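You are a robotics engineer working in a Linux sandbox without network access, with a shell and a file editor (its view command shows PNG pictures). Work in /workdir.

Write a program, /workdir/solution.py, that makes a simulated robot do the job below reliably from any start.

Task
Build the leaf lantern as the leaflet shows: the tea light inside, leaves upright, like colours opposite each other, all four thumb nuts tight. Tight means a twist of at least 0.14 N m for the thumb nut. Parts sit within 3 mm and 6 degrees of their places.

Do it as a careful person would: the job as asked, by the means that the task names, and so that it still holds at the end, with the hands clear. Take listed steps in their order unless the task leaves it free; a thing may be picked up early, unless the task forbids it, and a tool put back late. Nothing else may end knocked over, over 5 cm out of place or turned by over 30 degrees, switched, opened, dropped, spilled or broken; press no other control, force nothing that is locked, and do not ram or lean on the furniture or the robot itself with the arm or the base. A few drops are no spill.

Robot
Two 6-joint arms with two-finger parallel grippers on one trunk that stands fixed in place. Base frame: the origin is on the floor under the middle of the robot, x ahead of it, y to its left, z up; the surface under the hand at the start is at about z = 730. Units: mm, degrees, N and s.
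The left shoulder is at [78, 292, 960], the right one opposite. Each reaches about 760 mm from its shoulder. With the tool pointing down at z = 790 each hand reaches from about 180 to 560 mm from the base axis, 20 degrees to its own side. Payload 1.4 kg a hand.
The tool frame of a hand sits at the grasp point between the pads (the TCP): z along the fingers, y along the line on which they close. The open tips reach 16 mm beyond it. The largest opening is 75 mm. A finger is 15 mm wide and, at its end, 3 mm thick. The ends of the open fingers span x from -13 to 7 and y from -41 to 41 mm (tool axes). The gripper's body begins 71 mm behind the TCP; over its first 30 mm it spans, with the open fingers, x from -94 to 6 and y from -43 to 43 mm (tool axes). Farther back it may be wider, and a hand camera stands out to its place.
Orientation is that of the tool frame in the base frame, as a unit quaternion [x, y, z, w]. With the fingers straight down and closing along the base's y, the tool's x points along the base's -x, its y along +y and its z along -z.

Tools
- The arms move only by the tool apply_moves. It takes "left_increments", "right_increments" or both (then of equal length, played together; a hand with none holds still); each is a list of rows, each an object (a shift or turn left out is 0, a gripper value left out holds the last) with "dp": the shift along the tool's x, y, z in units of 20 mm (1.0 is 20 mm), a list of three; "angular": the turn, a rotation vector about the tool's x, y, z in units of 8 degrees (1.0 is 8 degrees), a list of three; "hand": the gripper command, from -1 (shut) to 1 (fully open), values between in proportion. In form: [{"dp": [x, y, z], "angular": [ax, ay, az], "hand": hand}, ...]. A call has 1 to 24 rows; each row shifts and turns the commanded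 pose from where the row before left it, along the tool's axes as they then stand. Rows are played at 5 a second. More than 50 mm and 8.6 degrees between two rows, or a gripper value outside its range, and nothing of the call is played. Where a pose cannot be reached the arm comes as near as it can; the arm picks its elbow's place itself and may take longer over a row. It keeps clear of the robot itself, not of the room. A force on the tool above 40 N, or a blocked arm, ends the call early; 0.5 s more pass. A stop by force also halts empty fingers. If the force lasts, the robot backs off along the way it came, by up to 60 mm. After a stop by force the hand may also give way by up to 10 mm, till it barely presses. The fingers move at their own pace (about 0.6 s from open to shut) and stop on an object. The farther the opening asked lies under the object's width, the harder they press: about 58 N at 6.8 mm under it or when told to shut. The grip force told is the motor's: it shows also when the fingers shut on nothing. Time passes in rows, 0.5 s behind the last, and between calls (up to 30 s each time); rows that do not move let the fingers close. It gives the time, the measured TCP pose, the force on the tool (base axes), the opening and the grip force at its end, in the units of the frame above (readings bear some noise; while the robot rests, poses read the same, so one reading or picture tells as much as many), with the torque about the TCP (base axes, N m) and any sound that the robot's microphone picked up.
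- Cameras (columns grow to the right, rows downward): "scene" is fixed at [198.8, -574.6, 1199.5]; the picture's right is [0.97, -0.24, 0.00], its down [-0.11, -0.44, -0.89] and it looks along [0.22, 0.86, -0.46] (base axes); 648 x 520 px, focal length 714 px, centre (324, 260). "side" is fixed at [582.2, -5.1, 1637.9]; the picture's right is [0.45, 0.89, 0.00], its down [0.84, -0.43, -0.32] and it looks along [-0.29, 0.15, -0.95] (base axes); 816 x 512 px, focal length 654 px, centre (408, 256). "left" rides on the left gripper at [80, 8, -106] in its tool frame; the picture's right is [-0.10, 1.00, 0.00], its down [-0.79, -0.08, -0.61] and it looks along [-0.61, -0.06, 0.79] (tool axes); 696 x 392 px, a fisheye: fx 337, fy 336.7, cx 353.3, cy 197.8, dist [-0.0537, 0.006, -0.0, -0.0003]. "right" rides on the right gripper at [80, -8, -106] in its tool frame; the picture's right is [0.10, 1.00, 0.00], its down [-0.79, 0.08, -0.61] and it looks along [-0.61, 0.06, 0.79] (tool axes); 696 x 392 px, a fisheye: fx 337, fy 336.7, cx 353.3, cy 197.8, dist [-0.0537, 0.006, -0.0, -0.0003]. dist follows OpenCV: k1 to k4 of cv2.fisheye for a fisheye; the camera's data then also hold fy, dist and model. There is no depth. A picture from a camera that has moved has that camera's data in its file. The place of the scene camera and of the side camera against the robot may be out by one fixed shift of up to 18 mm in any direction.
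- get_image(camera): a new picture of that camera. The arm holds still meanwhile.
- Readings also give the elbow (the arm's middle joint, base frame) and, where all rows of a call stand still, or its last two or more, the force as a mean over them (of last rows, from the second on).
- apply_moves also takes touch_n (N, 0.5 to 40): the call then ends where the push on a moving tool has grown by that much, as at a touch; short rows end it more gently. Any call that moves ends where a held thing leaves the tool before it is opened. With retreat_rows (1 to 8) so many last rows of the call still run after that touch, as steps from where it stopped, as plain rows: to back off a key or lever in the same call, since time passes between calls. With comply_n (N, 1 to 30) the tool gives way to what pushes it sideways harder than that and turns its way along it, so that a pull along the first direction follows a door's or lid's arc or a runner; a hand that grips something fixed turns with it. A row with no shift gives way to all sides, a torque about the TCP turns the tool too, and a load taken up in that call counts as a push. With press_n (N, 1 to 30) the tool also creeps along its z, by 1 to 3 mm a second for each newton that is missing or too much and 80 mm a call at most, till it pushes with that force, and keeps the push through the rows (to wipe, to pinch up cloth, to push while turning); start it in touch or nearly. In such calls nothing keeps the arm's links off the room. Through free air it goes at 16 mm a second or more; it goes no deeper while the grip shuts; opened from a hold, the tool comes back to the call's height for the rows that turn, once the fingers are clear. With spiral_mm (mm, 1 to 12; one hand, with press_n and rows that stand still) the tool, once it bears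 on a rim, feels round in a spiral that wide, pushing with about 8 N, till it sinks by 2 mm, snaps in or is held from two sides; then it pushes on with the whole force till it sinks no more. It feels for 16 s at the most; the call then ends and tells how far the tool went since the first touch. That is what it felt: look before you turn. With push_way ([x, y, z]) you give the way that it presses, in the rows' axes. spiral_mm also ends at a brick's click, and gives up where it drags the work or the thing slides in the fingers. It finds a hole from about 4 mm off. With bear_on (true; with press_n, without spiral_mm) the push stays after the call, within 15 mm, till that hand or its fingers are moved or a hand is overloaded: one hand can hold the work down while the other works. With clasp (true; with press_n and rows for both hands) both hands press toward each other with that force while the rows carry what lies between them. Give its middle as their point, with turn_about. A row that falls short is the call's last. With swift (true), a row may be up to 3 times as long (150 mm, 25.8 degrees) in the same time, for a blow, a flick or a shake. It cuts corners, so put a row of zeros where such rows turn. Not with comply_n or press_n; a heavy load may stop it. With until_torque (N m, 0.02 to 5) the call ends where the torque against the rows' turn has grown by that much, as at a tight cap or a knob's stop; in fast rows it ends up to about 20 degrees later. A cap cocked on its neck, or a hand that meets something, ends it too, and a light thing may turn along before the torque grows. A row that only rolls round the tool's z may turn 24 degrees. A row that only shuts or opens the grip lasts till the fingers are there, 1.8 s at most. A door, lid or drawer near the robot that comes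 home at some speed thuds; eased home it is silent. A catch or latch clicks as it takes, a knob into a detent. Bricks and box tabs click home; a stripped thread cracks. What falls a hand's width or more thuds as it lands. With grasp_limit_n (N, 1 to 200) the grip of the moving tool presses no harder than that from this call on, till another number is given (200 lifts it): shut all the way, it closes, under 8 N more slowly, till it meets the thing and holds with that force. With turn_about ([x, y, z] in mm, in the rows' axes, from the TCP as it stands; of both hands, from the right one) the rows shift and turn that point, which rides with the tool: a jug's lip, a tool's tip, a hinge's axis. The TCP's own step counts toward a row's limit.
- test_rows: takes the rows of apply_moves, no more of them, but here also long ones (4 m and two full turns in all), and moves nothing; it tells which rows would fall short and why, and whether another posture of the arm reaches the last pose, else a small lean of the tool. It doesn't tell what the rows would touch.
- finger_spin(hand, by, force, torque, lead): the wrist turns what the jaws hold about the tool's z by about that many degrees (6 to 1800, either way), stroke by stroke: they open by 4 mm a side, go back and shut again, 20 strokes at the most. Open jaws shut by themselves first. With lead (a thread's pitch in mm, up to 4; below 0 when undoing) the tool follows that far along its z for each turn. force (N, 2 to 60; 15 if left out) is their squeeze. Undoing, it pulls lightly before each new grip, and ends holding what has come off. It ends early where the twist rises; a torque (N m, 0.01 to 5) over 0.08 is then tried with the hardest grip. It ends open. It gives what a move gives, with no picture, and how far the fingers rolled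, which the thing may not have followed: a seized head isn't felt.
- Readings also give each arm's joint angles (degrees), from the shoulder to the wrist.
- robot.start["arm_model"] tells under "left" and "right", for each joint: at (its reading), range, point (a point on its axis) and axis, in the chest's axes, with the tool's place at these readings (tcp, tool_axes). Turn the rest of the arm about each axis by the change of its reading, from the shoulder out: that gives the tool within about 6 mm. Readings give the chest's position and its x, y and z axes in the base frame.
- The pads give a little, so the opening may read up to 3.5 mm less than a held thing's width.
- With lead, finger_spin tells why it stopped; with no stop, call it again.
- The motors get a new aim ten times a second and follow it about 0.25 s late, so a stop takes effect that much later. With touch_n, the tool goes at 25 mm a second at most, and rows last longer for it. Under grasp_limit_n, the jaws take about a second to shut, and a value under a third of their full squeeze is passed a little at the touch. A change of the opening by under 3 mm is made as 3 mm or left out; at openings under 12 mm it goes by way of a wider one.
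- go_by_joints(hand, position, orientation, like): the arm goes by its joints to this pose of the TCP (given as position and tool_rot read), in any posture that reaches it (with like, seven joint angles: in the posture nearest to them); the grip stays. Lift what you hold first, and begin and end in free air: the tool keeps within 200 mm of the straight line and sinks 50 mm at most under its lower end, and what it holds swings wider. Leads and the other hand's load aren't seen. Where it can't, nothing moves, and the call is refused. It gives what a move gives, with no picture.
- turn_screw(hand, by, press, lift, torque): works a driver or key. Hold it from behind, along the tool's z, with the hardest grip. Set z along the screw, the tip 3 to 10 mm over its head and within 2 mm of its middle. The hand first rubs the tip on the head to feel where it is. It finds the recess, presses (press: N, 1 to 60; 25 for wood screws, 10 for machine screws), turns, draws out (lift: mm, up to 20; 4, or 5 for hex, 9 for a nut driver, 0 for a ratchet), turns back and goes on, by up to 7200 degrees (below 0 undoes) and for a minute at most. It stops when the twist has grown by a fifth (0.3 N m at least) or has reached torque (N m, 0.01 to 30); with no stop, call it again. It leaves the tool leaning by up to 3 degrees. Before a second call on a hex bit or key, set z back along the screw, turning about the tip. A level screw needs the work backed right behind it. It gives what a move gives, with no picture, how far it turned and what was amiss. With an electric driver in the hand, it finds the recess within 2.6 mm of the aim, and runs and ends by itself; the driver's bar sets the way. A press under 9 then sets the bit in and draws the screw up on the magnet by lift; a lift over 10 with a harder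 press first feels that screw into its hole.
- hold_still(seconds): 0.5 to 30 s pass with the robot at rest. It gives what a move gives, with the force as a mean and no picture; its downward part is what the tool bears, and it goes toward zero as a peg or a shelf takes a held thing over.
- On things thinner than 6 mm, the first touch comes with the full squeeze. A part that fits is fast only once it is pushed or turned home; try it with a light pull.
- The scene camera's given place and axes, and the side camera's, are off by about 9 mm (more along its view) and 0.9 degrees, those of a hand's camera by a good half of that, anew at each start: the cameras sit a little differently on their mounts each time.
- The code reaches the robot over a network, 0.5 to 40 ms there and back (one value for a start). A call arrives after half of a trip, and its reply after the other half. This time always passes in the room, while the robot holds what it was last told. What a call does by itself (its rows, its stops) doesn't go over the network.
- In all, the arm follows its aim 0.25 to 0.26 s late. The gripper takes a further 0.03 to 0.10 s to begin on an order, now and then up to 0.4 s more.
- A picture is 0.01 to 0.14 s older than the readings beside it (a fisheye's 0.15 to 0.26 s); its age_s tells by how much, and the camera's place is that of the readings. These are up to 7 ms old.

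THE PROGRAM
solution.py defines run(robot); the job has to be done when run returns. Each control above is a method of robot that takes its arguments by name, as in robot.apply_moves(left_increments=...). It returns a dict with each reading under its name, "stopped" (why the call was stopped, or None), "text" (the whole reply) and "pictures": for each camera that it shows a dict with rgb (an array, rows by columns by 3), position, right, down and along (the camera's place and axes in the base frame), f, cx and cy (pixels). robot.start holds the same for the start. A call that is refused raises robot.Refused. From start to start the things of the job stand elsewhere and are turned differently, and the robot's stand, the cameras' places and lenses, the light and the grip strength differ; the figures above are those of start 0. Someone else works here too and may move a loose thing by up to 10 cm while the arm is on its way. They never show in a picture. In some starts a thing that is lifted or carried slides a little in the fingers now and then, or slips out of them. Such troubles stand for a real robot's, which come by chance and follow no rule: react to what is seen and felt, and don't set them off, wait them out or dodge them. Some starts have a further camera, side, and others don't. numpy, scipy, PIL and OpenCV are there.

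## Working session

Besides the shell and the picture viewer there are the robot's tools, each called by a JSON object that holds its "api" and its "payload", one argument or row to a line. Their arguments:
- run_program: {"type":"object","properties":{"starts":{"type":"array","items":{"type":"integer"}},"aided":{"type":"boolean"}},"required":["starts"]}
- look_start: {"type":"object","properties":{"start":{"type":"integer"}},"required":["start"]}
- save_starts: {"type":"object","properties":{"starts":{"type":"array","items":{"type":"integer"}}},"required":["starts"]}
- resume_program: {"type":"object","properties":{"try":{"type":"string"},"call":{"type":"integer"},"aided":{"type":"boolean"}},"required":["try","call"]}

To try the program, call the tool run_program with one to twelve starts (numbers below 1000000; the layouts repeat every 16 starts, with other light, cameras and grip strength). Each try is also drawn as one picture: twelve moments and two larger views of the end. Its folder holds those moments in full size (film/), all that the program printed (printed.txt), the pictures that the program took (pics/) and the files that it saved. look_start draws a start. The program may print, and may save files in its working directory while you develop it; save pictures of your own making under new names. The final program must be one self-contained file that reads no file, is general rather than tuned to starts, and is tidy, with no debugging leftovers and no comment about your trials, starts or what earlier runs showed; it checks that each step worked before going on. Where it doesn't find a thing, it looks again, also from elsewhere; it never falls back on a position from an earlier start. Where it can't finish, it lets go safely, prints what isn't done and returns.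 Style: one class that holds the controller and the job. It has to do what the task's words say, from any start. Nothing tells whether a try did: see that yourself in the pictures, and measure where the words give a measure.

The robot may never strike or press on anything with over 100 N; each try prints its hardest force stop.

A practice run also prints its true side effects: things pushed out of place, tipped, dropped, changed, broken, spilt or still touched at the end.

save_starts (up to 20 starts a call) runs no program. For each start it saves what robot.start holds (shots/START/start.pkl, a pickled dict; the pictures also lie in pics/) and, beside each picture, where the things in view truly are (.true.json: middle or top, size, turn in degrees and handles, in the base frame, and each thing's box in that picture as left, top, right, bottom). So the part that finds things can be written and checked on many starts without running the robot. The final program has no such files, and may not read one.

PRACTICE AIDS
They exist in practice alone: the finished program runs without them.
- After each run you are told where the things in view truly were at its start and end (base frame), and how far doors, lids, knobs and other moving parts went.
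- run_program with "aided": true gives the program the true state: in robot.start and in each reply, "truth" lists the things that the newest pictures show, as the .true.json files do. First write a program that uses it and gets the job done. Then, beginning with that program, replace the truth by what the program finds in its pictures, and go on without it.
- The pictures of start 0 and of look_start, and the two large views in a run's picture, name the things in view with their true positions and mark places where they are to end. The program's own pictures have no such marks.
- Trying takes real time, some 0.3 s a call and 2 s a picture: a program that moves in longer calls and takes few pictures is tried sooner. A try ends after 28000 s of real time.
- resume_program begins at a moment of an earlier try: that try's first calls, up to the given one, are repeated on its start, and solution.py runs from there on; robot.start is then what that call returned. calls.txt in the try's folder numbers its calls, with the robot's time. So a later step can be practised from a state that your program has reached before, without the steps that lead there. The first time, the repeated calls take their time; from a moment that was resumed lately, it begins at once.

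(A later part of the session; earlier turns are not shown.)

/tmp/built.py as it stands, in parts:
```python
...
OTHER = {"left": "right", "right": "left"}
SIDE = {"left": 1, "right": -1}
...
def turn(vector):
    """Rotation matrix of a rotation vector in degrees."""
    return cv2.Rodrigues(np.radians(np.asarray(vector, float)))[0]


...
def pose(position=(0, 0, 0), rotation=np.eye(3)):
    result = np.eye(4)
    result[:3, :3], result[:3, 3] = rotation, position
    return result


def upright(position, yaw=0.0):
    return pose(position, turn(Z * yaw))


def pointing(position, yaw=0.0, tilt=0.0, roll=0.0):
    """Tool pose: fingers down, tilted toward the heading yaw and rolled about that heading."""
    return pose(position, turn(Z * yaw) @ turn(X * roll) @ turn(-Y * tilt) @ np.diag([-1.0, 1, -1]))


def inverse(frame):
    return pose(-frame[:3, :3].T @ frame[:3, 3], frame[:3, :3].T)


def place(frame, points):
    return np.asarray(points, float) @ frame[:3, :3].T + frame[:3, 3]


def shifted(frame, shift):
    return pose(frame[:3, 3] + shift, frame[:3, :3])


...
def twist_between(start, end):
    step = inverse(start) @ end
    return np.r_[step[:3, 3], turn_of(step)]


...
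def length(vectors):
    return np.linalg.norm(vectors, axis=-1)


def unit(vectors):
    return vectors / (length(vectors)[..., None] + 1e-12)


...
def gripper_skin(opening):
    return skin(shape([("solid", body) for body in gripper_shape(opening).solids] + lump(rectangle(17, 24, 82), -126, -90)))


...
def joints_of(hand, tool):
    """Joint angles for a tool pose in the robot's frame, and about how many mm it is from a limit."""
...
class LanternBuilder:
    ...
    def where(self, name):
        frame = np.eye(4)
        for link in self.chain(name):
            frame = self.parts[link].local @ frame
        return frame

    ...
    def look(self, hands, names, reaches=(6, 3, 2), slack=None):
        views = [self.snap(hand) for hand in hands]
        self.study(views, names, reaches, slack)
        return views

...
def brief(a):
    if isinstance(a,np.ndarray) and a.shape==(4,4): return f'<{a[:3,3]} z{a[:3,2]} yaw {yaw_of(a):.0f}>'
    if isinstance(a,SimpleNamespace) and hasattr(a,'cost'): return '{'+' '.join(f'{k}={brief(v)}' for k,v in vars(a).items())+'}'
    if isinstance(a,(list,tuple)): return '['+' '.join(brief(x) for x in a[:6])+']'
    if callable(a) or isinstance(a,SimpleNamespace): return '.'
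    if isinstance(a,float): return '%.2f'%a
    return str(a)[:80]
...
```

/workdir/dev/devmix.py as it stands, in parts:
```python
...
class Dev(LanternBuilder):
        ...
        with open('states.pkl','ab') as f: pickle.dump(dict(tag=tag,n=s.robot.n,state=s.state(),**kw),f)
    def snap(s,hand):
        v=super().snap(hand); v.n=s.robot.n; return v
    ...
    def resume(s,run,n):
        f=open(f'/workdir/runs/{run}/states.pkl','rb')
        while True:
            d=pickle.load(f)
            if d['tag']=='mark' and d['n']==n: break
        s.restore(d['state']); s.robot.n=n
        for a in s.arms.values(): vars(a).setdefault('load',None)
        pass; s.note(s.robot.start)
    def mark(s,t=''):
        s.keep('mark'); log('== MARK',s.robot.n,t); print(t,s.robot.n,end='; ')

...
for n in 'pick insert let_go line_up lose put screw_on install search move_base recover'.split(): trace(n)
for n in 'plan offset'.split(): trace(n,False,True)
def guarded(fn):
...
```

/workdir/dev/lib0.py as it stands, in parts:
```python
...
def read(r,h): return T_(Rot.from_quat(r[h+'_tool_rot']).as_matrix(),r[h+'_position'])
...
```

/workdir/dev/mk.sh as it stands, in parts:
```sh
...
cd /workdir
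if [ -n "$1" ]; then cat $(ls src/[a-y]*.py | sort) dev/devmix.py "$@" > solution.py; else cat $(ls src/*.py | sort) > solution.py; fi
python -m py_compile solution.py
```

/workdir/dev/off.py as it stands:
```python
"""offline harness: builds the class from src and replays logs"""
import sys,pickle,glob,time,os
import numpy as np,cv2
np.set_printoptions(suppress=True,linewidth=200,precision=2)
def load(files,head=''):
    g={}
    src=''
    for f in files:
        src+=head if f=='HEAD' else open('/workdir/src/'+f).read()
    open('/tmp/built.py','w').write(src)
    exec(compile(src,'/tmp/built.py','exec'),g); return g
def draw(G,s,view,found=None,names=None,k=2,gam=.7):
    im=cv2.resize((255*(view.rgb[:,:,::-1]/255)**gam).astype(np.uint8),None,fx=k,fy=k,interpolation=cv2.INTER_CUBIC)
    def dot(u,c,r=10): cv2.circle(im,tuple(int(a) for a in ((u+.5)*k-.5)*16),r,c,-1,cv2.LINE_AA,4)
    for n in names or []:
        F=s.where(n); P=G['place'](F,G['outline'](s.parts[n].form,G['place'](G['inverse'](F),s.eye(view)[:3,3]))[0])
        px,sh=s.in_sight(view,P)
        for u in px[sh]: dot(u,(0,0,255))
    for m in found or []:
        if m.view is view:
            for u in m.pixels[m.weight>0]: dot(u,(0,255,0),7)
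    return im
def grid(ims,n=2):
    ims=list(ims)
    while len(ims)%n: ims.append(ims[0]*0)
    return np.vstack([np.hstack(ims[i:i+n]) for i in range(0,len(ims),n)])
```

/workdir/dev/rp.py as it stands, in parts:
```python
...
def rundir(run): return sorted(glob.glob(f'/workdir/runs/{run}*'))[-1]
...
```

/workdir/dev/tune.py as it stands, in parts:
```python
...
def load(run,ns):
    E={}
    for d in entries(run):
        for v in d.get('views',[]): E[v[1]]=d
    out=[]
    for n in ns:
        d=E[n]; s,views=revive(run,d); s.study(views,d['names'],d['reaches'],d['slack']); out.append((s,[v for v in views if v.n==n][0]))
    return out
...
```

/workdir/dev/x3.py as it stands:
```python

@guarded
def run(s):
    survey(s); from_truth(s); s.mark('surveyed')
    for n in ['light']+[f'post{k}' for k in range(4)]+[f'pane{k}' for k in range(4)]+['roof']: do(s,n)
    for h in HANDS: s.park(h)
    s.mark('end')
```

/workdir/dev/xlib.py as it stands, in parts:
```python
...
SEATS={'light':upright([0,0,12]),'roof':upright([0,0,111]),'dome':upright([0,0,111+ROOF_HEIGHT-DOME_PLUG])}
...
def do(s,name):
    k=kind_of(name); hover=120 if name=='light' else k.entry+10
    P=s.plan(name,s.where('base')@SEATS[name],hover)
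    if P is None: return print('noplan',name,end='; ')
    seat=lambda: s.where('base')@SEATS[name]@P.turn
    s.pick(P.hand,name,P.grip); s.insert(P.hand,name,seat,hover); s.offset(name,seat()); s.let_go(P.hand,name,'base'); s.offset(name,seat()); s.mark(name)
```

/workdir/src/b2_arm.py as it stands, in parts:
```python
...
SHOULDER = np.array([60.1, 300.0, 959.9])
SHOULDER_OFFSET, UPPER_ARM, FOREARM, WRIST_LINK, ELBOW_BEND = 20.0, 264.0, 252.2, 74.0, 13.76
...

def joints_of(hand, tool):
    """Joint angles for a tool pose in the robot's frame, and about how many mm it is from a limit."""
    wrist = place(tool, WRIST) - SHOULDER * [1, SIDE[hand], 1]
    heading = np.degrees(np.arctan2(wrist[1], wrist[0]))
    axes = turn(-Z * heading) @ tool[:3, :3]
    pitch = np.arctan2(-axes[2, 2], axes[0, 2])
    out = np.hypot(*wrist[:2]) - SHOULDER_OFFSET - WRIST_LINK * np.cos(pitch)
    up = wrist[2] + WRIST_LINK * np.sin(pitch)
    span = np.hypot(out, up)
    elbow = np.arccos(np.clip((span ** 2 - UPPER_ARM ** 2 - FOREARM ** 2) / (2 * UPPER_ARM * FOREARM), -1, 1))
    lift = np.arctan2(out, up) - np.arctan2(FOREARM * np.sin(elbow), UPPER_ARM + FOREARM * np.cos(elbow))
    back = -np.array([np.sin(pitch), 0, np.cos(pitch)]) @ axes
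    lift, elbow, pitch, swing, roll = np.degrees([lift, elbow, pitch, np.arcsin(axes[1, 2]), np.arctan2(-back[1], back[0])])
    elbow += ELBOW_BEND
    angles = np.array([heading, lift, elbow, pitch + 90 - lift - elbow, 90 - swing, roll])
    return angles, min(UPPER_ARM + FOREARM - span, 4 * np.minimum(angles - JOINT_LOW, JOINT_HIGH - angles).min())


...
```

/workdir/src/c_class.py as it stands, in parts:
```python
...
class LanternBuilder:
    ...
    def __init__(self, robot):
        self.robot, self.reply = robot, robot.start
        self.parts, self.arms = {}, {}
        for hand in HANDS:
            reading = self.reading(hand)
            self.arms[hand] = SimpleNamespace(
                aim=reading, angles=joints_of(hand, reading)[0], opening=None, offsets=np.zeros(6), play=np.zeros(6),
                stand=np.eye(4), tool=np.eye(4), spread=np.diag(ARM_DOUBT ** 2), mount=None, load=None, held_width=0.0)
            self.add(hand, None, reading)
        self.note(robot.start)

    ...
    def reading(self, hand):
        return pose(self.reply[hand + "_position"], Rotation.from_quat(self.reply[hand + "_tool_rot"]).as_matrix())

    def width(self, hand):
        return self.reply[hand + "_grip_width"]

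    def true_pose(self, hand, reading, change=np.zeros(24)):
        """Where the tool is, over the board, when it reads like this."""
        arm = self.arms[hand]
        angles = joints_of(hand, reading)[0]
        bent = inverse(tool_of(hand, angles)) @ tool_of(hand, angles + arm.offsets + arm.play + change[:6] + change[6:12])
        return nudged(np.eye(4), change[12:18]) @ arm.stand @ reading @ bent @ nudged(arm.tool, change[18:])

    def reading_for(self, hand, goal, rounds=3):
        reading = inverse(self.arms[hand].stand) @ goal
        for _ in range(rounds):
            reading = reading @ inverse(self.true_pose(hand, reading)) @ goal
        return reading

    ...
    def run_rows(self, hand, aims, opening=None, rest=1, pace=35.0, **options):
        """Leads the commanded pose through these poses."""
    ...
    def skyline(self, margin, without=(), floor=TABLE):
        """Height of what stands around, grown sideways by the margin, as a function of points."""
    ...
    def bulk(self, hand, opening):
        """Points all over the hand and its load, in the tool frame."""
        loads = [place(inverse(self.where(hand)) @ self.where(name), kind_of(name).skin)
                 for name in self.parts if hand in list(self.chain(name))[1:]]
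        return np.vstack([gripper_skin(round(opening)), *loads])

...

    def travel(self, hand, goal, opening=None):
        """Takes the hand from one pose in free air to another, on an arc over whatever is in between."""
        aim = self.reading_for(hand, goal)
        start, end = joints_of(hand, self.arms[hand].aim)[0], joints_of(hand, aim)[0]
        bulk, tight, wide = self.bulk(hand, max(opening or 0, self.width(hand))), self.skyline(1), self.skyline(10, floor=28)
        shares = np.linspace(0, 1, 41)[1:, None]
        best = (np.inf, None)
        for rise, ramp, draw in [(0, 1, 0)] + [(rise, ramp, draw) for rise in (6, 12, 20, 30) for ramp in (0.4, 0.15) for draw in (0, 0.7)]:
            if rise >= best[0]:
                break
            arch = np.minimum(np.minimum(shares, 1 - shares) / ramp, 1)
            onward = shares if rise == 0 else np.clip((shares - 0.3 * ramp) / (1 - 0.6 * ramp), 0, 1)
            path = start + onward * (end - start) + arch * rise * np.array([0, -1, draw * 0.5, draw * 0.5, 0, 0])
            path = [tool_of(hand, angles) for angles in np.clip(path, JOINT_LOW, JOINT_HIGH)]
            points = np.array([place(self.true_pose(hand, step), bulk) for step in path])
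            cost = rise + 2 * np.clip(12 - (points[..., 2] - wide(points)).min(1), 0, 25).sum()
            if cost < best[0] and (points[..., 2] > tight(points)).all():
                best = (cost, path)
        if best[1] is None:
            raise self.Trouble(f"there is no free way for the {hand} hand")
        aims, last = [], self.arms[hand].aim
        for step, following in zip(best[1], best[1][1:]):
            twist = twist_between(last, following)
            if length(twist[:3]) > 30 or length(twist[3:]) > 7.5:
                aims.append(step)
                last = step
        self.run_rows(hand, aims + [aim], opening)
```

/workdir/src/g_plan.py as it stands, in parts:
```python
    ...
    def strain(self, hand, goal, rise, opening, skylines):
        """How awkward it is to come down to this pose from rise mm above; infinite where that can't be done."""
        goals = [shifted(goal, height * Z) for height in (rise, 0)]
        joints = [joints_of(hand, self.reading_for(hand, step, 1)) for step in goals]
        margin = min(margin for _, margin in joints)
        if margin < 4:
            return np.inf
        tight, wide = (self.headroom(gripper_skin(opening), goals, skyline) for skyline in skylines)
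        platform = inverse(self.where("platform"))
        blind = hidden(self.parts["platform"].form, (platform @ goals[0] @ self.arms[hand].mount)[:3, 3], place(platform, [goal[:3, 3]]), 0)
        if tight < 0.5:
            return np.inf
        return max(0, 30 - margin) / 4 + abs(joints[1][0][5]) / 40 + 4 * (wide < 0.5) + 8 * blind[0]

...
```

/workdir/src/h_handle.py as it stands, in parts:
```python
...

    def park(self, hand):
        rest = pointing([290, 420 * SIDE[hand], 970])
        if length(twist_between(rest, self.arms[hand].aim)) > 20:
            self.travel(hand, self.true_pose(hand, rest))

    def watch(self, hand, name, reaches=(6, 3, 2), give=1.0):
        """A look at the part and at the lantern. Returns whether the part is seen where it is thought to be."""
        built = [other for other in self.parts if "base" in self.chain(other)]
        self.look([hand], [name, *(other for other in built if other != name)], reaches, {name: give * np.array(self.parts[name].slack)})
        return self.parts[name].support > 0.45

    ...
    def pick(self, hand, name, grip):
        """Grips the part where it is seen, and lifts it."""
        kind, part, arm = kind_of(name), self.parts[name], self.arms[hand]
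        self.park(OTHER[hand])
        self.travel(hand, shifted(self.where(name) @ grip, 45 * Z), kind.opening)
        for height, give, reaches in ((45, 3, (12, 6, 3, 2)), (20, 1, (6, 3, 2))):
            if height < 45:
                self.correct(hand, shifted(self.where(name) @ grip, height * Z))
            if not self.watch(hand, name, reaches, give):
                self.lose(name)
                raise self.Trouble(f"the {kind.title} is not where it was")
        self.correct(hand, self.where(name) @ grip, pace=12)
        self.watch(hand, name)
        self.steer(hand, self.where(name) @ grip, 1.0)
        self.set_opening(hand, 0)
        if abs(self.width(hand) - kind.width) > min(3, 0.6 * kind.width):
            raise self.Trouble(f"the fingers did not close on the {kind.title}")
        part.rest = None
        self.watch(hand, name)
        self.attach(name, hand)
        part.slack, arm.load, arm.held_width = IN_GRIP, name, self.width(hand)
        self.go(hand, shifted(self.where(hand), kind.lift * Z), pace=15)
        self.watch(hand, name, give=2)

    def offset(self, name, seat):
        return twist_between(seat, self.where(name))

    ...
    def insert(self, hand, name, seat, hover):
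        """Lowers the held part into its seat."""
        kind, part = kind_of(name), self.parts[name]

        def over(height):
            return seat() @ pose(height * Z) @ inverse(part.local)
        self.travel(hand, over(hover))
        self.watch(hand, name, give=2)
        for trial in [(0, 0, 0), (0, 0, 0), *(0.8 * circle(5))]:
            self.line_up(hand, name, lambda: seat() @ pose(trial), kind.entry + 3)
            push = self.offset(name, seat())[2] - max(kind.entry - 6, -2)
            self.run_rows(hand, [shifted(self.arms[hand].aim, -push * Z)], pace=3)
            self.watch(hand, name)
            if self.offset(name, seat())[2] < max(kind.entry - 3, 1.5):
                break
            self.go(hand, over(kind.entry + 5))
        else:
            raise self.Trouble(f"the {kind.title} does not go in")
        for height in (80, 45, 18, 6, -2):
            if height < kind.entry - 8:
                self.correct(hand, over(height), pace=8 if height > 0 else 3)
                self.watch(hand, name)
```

View /workdir/v/a.png

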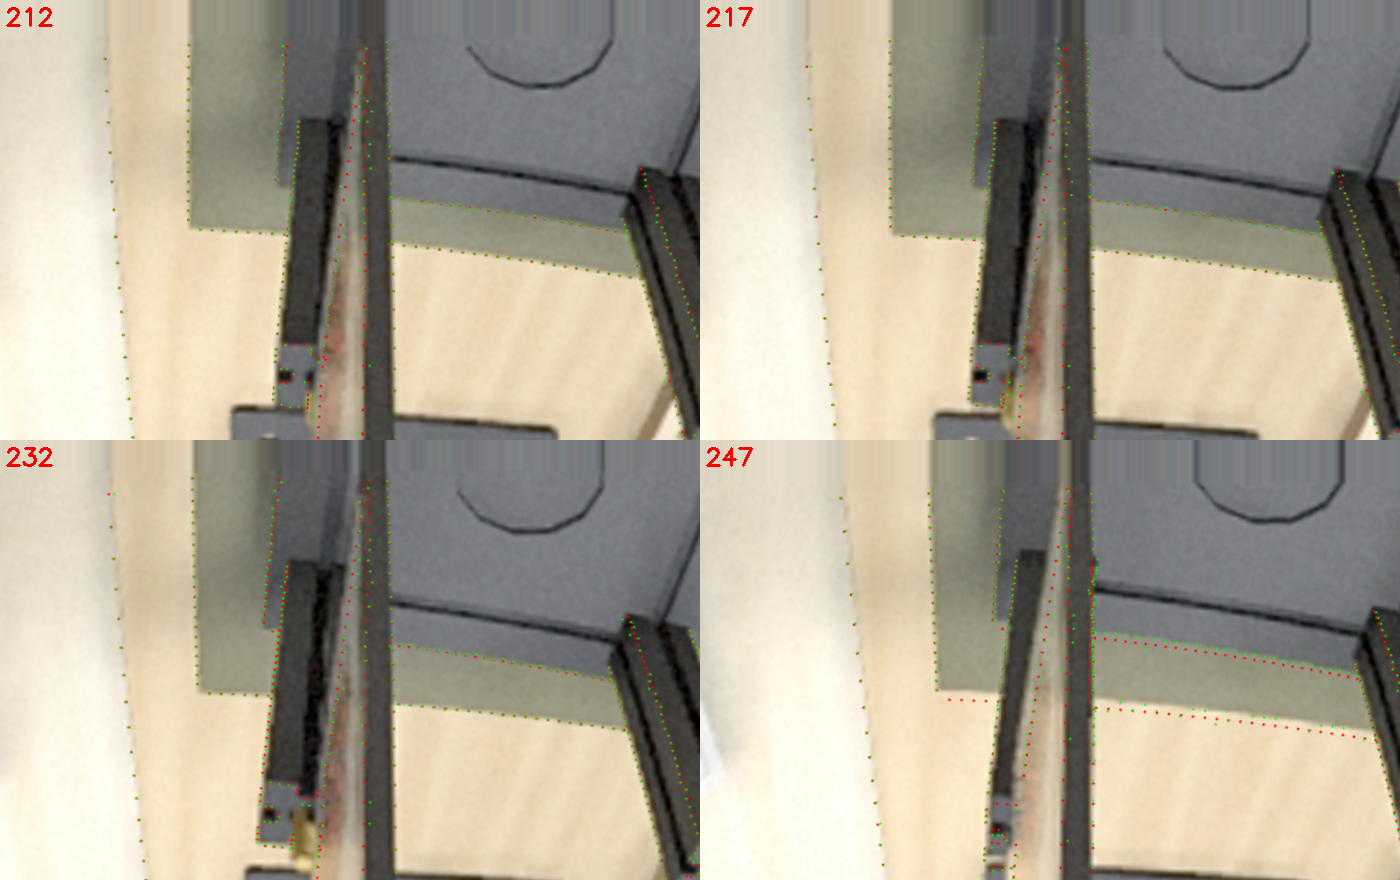

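```bash
cd /workdir; python - <<'E'
p='src/c_class.py'; s=open(p).read()
s=s.replace("self.bulk(hand, max(opening or 0, self.width(hand))), self.skyline(1)","self.bulk(hand, opening or self.width(hand)), self.skyline(1)")
s=s.replace("mount=None, load=None, held_width=0.0)","mount=None, load=None, held_width=0.0, watching=False)")
s=s.replace('''        aim = self.reading_for(hand, goal)
        start, end''','''        aim, self.arms[hand].watching = self.reading_for(hand, goal), False
        start, end''')
open(p,'w').write(s)
p='src/g_plan.py'; s=open(p).read()
s+='''
    def gap(self, tool, others):
        """Distance from an open hand at this pose to the other one at any of those."""
        points = gripper_skin(75)[::4]
        return cKDTree(np.vstack([place(other, points) for other in others])).query(place(tool, points), distance_upper_bound=150)[0].min()

    def lookout(self, hand, work):
        """A pose from which the hand can watch the lantern, across the line of sight of the other one at work there."""
        skylines, best = [self.skyline(margin) for margin in (8, 15)], (np.inf, None)
        sight = unit((work[0] @ self.arms[OTHER[hand]].mount)[:2, 2])
        for distance in (190, 220, 260):
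            for bearing in SIDE[hand] * np.arange(60, 166, 15):
                way = turn(Z * bearing) @ X
                goal = pointing(self.where("base")[:3, 3] + distance * way + (130 + 0.35 * distance) * Z, bearing + 180, 30)
                cost = distance / 15 + 12 * (way[:2] @ sight) ** 2 - 3 * (length(goal[:3, 3] - self.where(hand)[:3, 3]) < 12)
                cost += self.strain(hand, goal, 0, 75, skylines)
                if cost < best[0] and self.gap(goal, work) > 50:
                    best = (cost, goal)
        return best[1]
'''
s=s.replace("        return max(0, 30 - margin) / 4 + abs(joints[1][0][5]) / 40 + 4 * (wide < 0.5) + 8 * blind[0]","        across = max(0, 60 - SIDE[hand] * (inverse(self.arms[hand].stand) @ goal)[1, 3]) / 100\n        return max(0, 30 - margin) / 4 + abs(joints[1][0][5]) / 40 + across + 4 * (wide < 0.5) + 8 * blind[0]")
open(p,'w').write(s)
p='src/h_handle.py'; s=open(p).read()
s=s.replace('''    def watch(self''','''    def stand_by(self, hand, work, fetch):
        """Sets the hand to watch the other one's work, unless it would be in the way of what that fetches first."""
        goal = self.lookout(hand, work)
        if goal is None or any(SIDE[hand] * (goal - step)[1, 3] < 200 for step in fetch):
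            self.park(hand)
            return
        if length(twist_between(goal, self.where(hand))) > 12:
            self.travel(hand, goal, 75)
        self.arms[hand].watching = True

    def watch(self''')
s=s.replace('''        self.look([hand], [name,''','''        near = length((self.where(name) - self.where("base"))[:2, 3]) < 120
        hands = [hand, OTHER[hand]] if near and self.arms[OTHER[hand]].watching else [hand]
        self.look(hands, [name,''')
s=s.replace("        self.park(OTHER[hand])\n        self.travel(hand, shifted(self.where(name) @ grip, 45","        self.travel(hand, shifted(self.where(name) @ grip, 45")
s=s.replace("        self.watch(hand, name, give=2)\n        for trial","        self.watch(hand, name, (10, 6, 3, 2), 3)\n        for trial")
open(p,'w').write(s)
p='dev/xlib.py'; s=open(p).read()
s=s.replace("    s.pick(P.hand,name,P.grip); s.insert(","""    work=[seat()@pose(z*Z)@P.grip for z in(0,hover/2,hover)]; o=OTHER[P.hand]
    if s.arms[P.hand].watching or not s.arms[o].watching: s.park(P.hand) if s.gap(s.where(P.hand),[s.lookout(o,work)])<100 else 0
    s.stand_by(o,work,[s.where(name)])
    s.pick(P.hand,name,P.grip)
    if not s.arms[o].watching: s.stand_by(o,work,[])
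    s.insert(""").replace("s.offset(name,seat()); s.mark(name)","s.offset(name,seat()); s.parts[name].rest=SEATS[name]@P.turn; s.mark(name)")
open(p,'w').write(s)
p='dev/devmix.py'; s=open(p).read()
s=s.replace("    def snap(s,hand):","""    def run_rows(s,hand,aims,*a,**k):
        A=s.arms[hand]; b=(A.aim,s.reading(hand))
        try: super().run_rows(hand,aims,*a,**k)
        finally:
            with open('moves.pkl','ab') as f: pickle.dump((s.robot.n,hand,*b,A.aim,s.reading(hand),s.reply[hand+'_force'],s.reply[hand+'_joint angles']),f)
    def snap(s,hand):""")
s=s.replace("for n in 'plan offset'.split()","for n in 'plan offset lookout'.split()").replace("vars(a).setdefault('load',None)","vars(a).setdefault('watching',False)")
open(p,'w').write(s)
E
sh dev/mk.sh dev/xlib.py dev/x3.py
```

```text
(no output)
```

{"api": "run_program", "payload": {
  "starts": [6,30],
  "aided": true
}}

```text
start 6: the program ran to its end; ended at 61 s after 43 calls; force stops 0; side effects: lantern post3 is still touched; picture: runs/013_start6/film.png
truly, at the start (base frame, mm): battery tea light middle [191.0, 38.0, 755.0], turned -123.0 degrees; grooved post middle [300.0, 287.0, 789.0], turned -90.0 degrees; lantern pane middle [344.0, -263.0, 788.0], turned -90.0 degrees; grooved post middle [300.0, 232.0, 789.0], turned -90.0 degrees; lantern pane middle [434.0, -263.0, 788.0], turned -90.0 degrees; grooved post middle [300.0, 177.0, 789.0], turned -90.0 degrees; lantern pane middle [479.0, -263.0, 788.0], turned -90.0 degrees; grooved post middle [300.0, 122.0, 789.0], turned -90.0 degrees; lantern pane middle [389.0, -263.0, 788.0], turned -90.0 degrees; lantern roof middle [417.0, 218.0, 749.0], turned 92.0 degrees; lantern dome middle [249.0, -386.0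, 757.0], turned -15.0 degrees; thumb nut middle [299.0, 58.0, 746.0], turned -121.0 degrees; thumb nut middle [284.0, -33.0, 746.0], turned 175.0 degrees; thumb nut middle [302.0, -87.0, 746.0], turned 162.0 degrees; thumb nut middle [245.0, -35.0, 746.0], turned -118.0 degrees; lantern work board middle [350.0, -28.0, 745.0], turned -90.0 degrees
truly, at the end (base frame, mm): battery tea light middle [191.0, 38.0, 755.0], turned -123.0 degrees; grooved post middle [300.0, 287.0, 789.0], turned -90.0 degrees; lantern pane middle [344.0, -263.0, 788.0], turned -90.0 degrees; grooved post middle [300.0, 232.0, 789.0], turned -90.0 degrees; lantern pane middle [434.0, -263.0, 788.0], turned -90.0 degrees; grooved post middle [300.0, 177.0, 789.0], turned -90.0 degrees; lantern pane middle [479.0, -263.0, 788.0], turned -90.0 degrees; grooved post middle [300.0, 120.0, 832.0], turned -90.0 degrees; lantern pane middle [389.0, -263.0, 788.0], turned -90.0 degrees; lantern roof middle [417.0, 218.0, 749.0], turned 92.0 degrees; lantern dome middle [249.0, -386.0, 757.0], turned -15.0 degrees; thumb nut middle [299.0, 58.0, 746.0], turned -121.0 degrees; thumb nut middle [284.0, -33.0, 746.0], turned 175.0 degrees; thumb nut middle [302.0, -87.0, 746.0], turned 162.0 degrees; thumb nut middle [245.0, -35.0, 746.0], turned -118.0 degrees; lantern work board middle [350.0, -28.0, 745.0], turned -90.0 degrees
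surveyed 28; noplan light; EXC 43 Trouble('the left hand did not get there: out of reach')
48 s real, 4 cpu

start 30: the program ran to its end; ended at 88 s after 73 calls; force stops 0; side effects: lantern post3 is still touched; picture: runs/013_start30/film.png
truly, at the start (base frame, mm): battery tea light middle [232.0, 106.0, 755.0], turned 138.0 degrees; grooved post middle [300.0, 337.0, 789.0], turned -90.0 degrees; lantern pane middle [343.0, -213.0, 788.0], turned -90.0 degrees; grooved post middle [300.0, 282.0, 789.0], turned -90.0 degrees; lantern pane middle [433.0, -213.0, 788.0], turned -90.0 degrees; grooved post middle [300.0, 227.0, 789.0], turned -90.0 degrees; lantern pane middle [478.0, -213.0, 788.0], turned -90.0 degrees; grooved post middle [300.0, 172.0, 789.0], turned -90.0 degrees; lantern pane middle [388.0, -213.0, 788.0], turned -90.0 degrees; lantern roof middle [422.0, 292.0, 749.0], turned -51.0 degrees; lantern dome middle [222.0, -264.0, 757.0], turned -161.0 degrees; thumb nut middle [298.0, 113.0, 746.0], turned -153.0 degrees; thumb nut middle [301.0, 30.0, 746.0], turned 122.0 degrees; thumb nut middle [245.0, -8.0, 746.0], turned -90.0 degrees; thumb nut middle [295.0, -86.0, 746.0], turned -167.0 degrees; lantern base middle [405.0, 22.0, 803.0], turned -90.0 degrees
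truly, at the end (base frame, mm): battery tea light middle [406.0, 22.0, 768.0], turned -162.0 degrees; grooved post middle [300.0, 337.0, 789.0], turned -90.0 degrees; lantern pane middle [343.0, -213.0, 788.0], turned -90.0 degrees; grooved post middle [300.0, 282.0, 789.0], turned -90.0 degrees; lantern pane middle [433.0, -213.0, 788.0], turned -90.0 degrees; grooved post middle [300.0, 227.0, 789.0], turned -90.0 degrees; lantern pane middle [478.0, -213.0, 788.0], turned -90.0 degrees; grooved post middle [295.0, 151.0, 828.0], turned -91.0 degrees; lantern pane middle [388.0, -213.0, 788.0], turned -90.0 degrees; lantern roof middle [422.0, 292.0, 749.0], turned -51.0 degrees; lantern dome middle [222.0, -264.0, 757.0], turned -161.0 degrees; thumb nut middle [298.0, 113.0, 746.0], turned -153.0 degrees; thumb nut middle [301.0, 30.0, 746.0], turned 122.0 degrees; thumb nut middle [245.0, -8.0, 746.0], turned -90.0 degrees; thumb nut middle [295.0, -86.0, 746.0], turned -167.0 degrees; lantern work board middle [350.0, 22.0, 745.0], turned -90.0 degrees
surveyed 28; light 61; EXC 73 Trouble('the left hand did not get there: out of reach')
79 s real, 6 cpu
```

```bash
cd /workdir; for r in 013_start6 013_start30; do grep -E "out of reach|plan post|lookout" runs/$r/log.txt | cut -c1-330; done; cd dev; python - <<'E'
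from rp import *
def moves(run):
    f=open(rundir(run)+'/moves.pkl','rb')
    while True:
        try: yield pickle.load(f)
        except EOFError: return
for run in ('013_start6','013_start30'):
    M=list(moves(run)); n,h,a0,r0,a1,r1,F,q=M[-1]; print(n,brief(r0),joints_of(h,r0),brief(r1),joints_of(h,r1),q)
E
```

```text
<< plan post0 {cost=3.23 hand=right grip=<[-0.   -2.39 76.58] z[ 0.    0.34 -0.94] yaw -90> turn=<[0. 0. 0.] z[0. 0. 1.] yaw -90>} 0.1s
<< lookout left <[  6.27 183.52 197.5 ] z[ 0.13 -0.48 -0.87] yaw 105> 0.1s
<< lookout left <[  6.27 183.52 197.5 ] z[ 0.13 -0.48 -0.87] yaw 105> 0.1s
<< lookout left <[  6.27 183.52 197.5 ] z[ 0.13 -0.48 -0.87] yaw 105> 0.1s
  #43 apply_moves left 15 {} t 60.7 w 75.1 F [-0.1, 0.6, -0.1] T [-0.01, 0.0, 0.02]  {'left hand out of reach, approached as far as the arm can': 'row 9 (row 9: the arm would meet the other arm; short by 21.0 mm and 6.0 degrees)'}
    raise self.Trouble(f"the {hand} hand did not get there: {self.reply['stopped'] or 'out of reach'}")
<run_path>.LanternBuilder.Trouble: the left hand did not get there: out of reach
<< lookout right <[ -78.88 -134.32  197.5 ] z[ 0.35  0.35 -0.87] yaw -135> 0.1s
<< lookout right <[ -78.88 -134.32  197.5 ] z[ 0.35  0.35 -0.87] yaw -135> 0.1s
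<< plan post0 {cost=5.25 hand=right grip=<[-0.   -2.96 76.34] z[ 0.    0.42 -0.91] yaw -90> turn=<[0. 0. 0.] z[0. 0. 1.] yaw -90>} 0.2s
<< lookout left <[  6.22 183.8  197.52] z[ 0.13 -0.48 -0.87] yaw 105> 0.1s
<< lookout left <[  6.22 183.8  197.52] z[ 0.13 -0.48 -0.87] yaw 105> 0.1s
<< lookout left <[  6.36 183.52 197.52] z[ 0.13 -0.48 -0.87] yaw 105> 0.1s
  #73 apply_moves left 15 {} t 88.4 w 73.2 F [5.9, 17.7, -0.8] T [-1.6, 0.42, 0.23]  {'left hand out of reach, approached as far as the arm can': 'row 10 (row 10: the arm would meet the other arm; short by 7.0 mm and 2.0 degrees)', 'the right forearm leant on something, up to 18 N': ''}
    raise self.Trouble(f"the {hand} hand did not get there: {self.reply['stopped'] or 'out of reach'}")
<run_path>.LanternBuilder.Trouble: the left hand did not get there: out of reach
43 <[289.5 419.8 973.3] z[ 0.  0. -1.] yaw 180> (array([ 23.54,   5.56, 100.24,  74.  ,  89.84,  23.77]), np.float64(47.984747078023474)) <[362.4 270.3 944.5] z[ 0.2  -0.27 -0.94] yaw 134> (array([ -2.86,   2.88, 108.96,  55.64, 104.95,  41.71]), np.float64(121.4599614990334)) [2.9, 2.9, 0.0, 109.0, 55.6, 75.2, -41.7]
73 <[291.2 420.  972. ] z[ 0.    0.01 -1.  ] yaw -180> (array([ 23.36,   5.73, 100.33,  73.5 ,  89.56,  23.13]), np.float64(49.980566377000684)) <[370.4 294.2 940.8] z[ 0.23 -0.23 -0.95] yaw 128> (array([ -0.18,   2.29, 110.5 ,  53.33, 103.  ,  49.54]), np.float64(130.68663177400953)) [0.2, 2.2, 0.0, 110.6, 53.3, 77.1, -49.4]
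```

```bash
cd /workdir; python - <<'E'
p='src/b2_arm.py'; s=open(p).read()
s=s.replace('''def joints_of(''','''HAND_BALLS = np.array([[x, side * y, z, radius] for side in (-1, 1) for x, y, z, radius in (
    (0, 35, 0, 22), (-15, 42, -40, 32), (-60, 42, -55, 30), (-15, 22, -85, 38), (-70, 22, -85, 38), (-44, 0, -130, 45), (30, 0, -120, 20), (82, 6, -108, 32))])


def joints_of(''').replace("108])\n\n\nHAND_BALLS","108])\nHAND_BALLS")
s+='''

def arm_balls(hand, tool):
    """Centres and radii of balls that cover an arm, in the robot's frame."""
    heading, lift, elbow, bend = joints_of(hand, tool)[0][:4]
    slopes = np.radians([lift, lift + elbow - ELBOW_BEND, lift + elbow + bend])
    links = np.c_[np.sin(slopes), 0 * slopes, np.cos(slopes)] * np.c_[[UPPER_ARM, FOREARM, WRIST_LINK]]
    steps = np.cumsum(np.repeat(links / np.c_[[6, 6, 2]], [6, 6, 2], 0), 0) + SHOULDER_OFFSET * X
    centres = place(upright(SHOULDER * [1, SIDE[hand], 1], heading), steps)
    return np.vstack([np.c_[centres, np.full(len(centres), 55)], np.c_[place(tool, HAND_BALLS[:, :3]), HAND_BALLS[:, 3]]])
'''
open(p,'w').write(s)
p='src/c_class.py'; s=open(p).read()
s=s.replace('''    def travel(self''','''    def gap(self, hand, goals, others):
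        """Distance between the arms, with this hand at any of the goals and the other one at any of the others."""
        mine, theirs = (np.vstack([self.balls(arm, step) for step in steps]) for arm, steps in ((hand, goals), (OTHER[hand], others)))
        return (length(mine[:, None, :3] - theirs[:, :3]) - mine[:, 3:] - theirs[:, 3]).min()

    def balls(self, hand, goal):
        balls = arm_balls(hand, self.reading_for(hand, goal, 1))
        balls[:, :3] = place(self.arms[hand].stand, balls[:, :3])
        return np.vstack([balls, np.r_[place(goal, 25 * Z), 85]]) if self.arms[hand].load else balls

    def park(self, hand):
        rest = pointing([290, 420 * SIDE[hand], 970])
        if length(twist_between(rest, self.arms[hand].aim)) > 20:
            self.travel(hand, self.true_pose(hand, rest), polite=False)

    def make_room(self, hand, goals):
        if self.gap(hand, goals, [self.where(OTHER[hand])]) < 20:
            self.park(OTHER[hand])

    def travel(self''')
s=s.replace("def travel(self, hand, goal, opening=None):","def travel(self, hand, goal, opening=None, polite=True):")
s=s.replace('''        aims, last = [], self.arms[hand].aim
        for step, following''','''        if polite:
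            self.make_room(hand, [self.true_pose(hand, step) for step in best[1][3::2]])
        aims, last = [], self.arms[hand].aim
        for step, following''')
open(p,'w').write(s)
p='src/g_plan.py'; s=open(p).read()
a=s.index("    def gap("); b=s.index("    def lookout")
s=s[:a]+s[b:]
s=s.replace("self.gap(goal, work) > 50","self.gap(hand, [goal], work) > 30").replace("max(0, 60 - SIDE[hand] * (inverse(self.arms[hand].stand) @ goal)[1, 3]) / 100","max(0, 40 - SIDE[hand] * (inverse(self.arms[hand].stand) @ goal)[1, 3]) / 25")
open(p,'w').write(s)
p='src/h_handle.py'; s=open(p).read()
a=s.index("    def park("); b=s.index("    def watch(")
s=s[:a]+'''    def stand_by(self, hand, work):
        """Sets the hand to watch the lantern, if there is a place for it clear of the other one's work."""
        goal = self.lookout(hand, work)
        if goal is not None:
            if length(twist_between(goal, self.where(hand))) > 12:
                self.travel(hand, goal, 75)
            self.arms[hand].watching = True

'''+s[b:]
s=s.replace("        self.travel(hand, shifted(self.where(name) @ grip, 45","        self.make_room(hand, [self.where(name) @ grip])\n        self.travel(hand, shifted(self.where(name) @ grip, 45")
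s=s.replace("        self.travel(hand, over(hover))\n","        self.make_room(hand, [over(0)])\n        self.travel(hand, over(hover))\n        if not self.arms[OTHER[hand]].watching:\n            self.stand_by(OTHER[hand], [over(0), over(hover)])\n")
open(p,'w').write(s)
p='dev/xlib.py'; s=open(p).read()
a=s.index("    if s.arms[P.hand].watching"); b=s.index("    s.insert(")
s=s[:a]+"    s.arms[o].watching=False; s.stand_by(o,work+[shifted(s.where(name)@P.grip,z*Z) for z in(0,60)]); s.pick(P.hand,name,P.grip)\n"+s[b:]
open(p,'w').write(s)
E
sh dev/mk.sh dev/xlib.py dev/x3.py; cd dev; python - <<'E'
from rp import *
def moves(run):
    f=open(rundir(run)+'/moves.pkl','rb')
    while True:
        try: yield pickle.load(f)
        except EOFError: return
for run in ('013_start6','013_start30'):
    M=list(moves(run)); L=M[-1][5]; R=[m for m in M if m[1]=='right'][-1][5]
    a,b=arm_balls('left',L),arm_balls('right',R); d=length(a[:,None,:3]-b[:,:3])-a[:,3:]-b[:,3]; print(d.min(),np.unravel_index(d.argmin(),d.shape))
E
```

```text
21.75137503982623 (np.int64(16), np.int64(18))
-4.328965550099937 (np.int64(15), np.int64(18))
```

{"api": "run_program", "payload": {
  "starts": [6,30],
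  "aided": true
}}

```text
start 6: the program ran to its end; ended at 390 s after 468 calls; force stops 0; side effects: lantern roof is still touched; picture: runs/014_start6/film.png
truly, at the start (base frame, mm): battery tea light middle [191.0, 38.0, 755.0], turned -123.0 degrees; grooved post middle [300.0, 287.0, 789.0], turned -90.0 degrees; lantern pane middle [344.0, -263.0, 788.0], turned -90.0 degrees; grooved post middle [300.0, 232.0, 789.0], turned -90.0 degrees; lantern pane middle [434.0, -263.0, 788.0], turned -90.0 degrees; grooved post middle [300.0, 177.0, 789.0], turned -90.0 degrees; lantern pane middle [479.0, -263.0, 788.0], turned -90.0 degrees; grooved post middle [300.0, 122.0, 789.0], turned -90.0 degrees; lantern pane middle [389.0, -263.0, 788.0], turned -90.0 degrees; lantern roof middle [417.0, 218.0, 749.0], turned 92.0 degrees; lantern dome middle [249.0, -386.0, 757.0], turned -15.0 degrees; thumb nut middle [299.0, 58.0, 746.0], turned -121.0 degrees; thumb nut middle [284.0, -33.0, 746.0], turned 175.0 degrees; thumb nut middle [302.0, -87.0, 746.0], turned 162.0 degrees; thumb nut middle [245.0, -35.0, 746.0], turned -118.0 degrees; lantern work board middle [350.0, -28.0, 745.0], turned -90.0 degrees
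truly, at the end (base frame, mm): battery tea light middle [191.0, 38.0, 755.0], turned -123.0 degrees; grooved post middle [356.0, 22.0, 801.0], turned -91.0 degrees; lantern pane middle [456.0, -28.0, 800.0], turned -91.0 degrees; grooved post middle [356.0, -78.0, 801.0], turned 179.0 degrees; lantern pane middle [405.0, -79.0, 800.0], turned 180.0 degrees; grooved post middle [455.0, 22.0, 801.0], turned -88.0 degrees; lantern pane middle [356.0, -29.0, 800.0], turned -90.0 degrees; grooved post middle [456.0, -78.0, 801.0], turned -179.0 degrees; lantern pane middle [406.0, 22.0, 800.0], turned 180.0 degrees; lantern roof middle [417.0, 219.0, 750.0], turned 92.0 degrees; lantern dome middle [249.0, -386.0, 757.0], turned -15.0 degrees; thumb nut middle [299.0, 58.0, 746.0], turned -121.0 degrees; thumb nut middle [284.0, -33.0, 746.0], turned 175.0 degrees; thumb nut middle [302.0, -87.0, 746.0], turned 162.0 degrees; thumb nut middle [245.0, -35.0, 746.0], turned -118.0 degrees; leaf pane middle [451.0, 447.0, 739.0], turned 144.0 degrees
surveyed 28; noplan light; post0 84; post1 134; post2 182; post3 238; pane0 296; pane1 355; pane2 413; pane3 460; EXC 468 Trouble('the fingers did not close on the roof')
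513 s real, 27 cpu

start 30: the program ran to its end; ended at 417 s after 512 calls; force stops 0; side effects: lantern roof is still touched; picture: runs/014_start30/film.png
truly, at the start (base frame, mm): battery tea light middle [232.0, 106.0, 755.0], turned 138.0 degrees; grooved post middle [300.0, 337.0, 789.0], turned -90.0 degrees; lantern pane middle [343.0, -213.0, 788.0], turned -90.0 degrees; grooved post middle [300.0, 282.0, 789.0], turned -90.0 degrees; lantern pane middle [433.0, -213.0, 788.0], turned -90.0 degrees; grooved post middle [300.0, 227.0, 789.0], turned -90.0 degrees; lantern pane middle [478.0, -213.0, 788.0], turned -90.0 degrees; grooved post middle [300.0, 172.0, 789.0], turned -90.0 degrees; lantern pane middle [388.0, -213.0, 788.0], turned -90.0 degrees; lantern roof middle [422.0, 292.0, 749.0], turned -51.0 degrees; lantern dome middle [222.0, -264.0, 757.0], turned -161.0 degrees; thumb nut middle [298.0, 113.0, 746.0], turned -153.0 degrees; thumb nut middle [301.0, 30.0, 746.0], turned 122.0 degrees; thumb nut middle [245.0, -8.0, 746.0], turned -90.0 degrees; thumb nut middle [295.0, -86.0, 746.0], turned -167.0 degrees; lantern base middle [405.0, 22.0, 803.0], turned -90.0 degrees
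truly, at the end (base frame, mm): battery tea light middle [406.0, 21.0, 768.0], turned -164.0 degrees; grooved post middle [356.0, 72.0, 801.0], turned -91.0 degrees; lantern pane middle [456.0, 21.0, 800.0], turned -90.0 degrees; grooved post middle [355.0, -28.0, 801.0], turned -179.0 degrees; lantern pane middle [405.0, -28.0, 800.0], turned 179.0 degrees; grooved post middle [456.0, 72.0, 801.0], turned -89.0 degrees; lantern pane middle [356.0, 21.0, 800.0], turned -90.0 degrees; grooved post middle [455.0, -29.0, 801.0], turned 1.0 degrees; lantern pane middle [406.0, 71.0, 800.0], turned -180.0 degrees; lantern roof middle [422.0, 293.0, 750.0], turned -51.0 degrees; lantern dome middle [222.0, -264.0, 757.0], turned -161.0 degrees; thumb nut middle [298.0, 113.0, 746.0], turned -153.0 degrees; thumb nut middle [301.0, 30.0, 746.0], turned 122.0 degrees; thumb nut middle [245.0, -8.0, 746.0], turned -90.0 degrees; thumb nut middle [295.0, -86.0, 746.0], turned -167.0 degrees; leaf pane middle [452.0, 496.0, 739.0], turned 144.0 degrees
surveyed 28; light 61; post0 112; post1 170; post2 225; post3 283; pane0 342; pane1 395; pane2 455; pane3 502; EXC 512 Trouble('the fingers did not close on the roof')
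538 s real, 30 cpu
```

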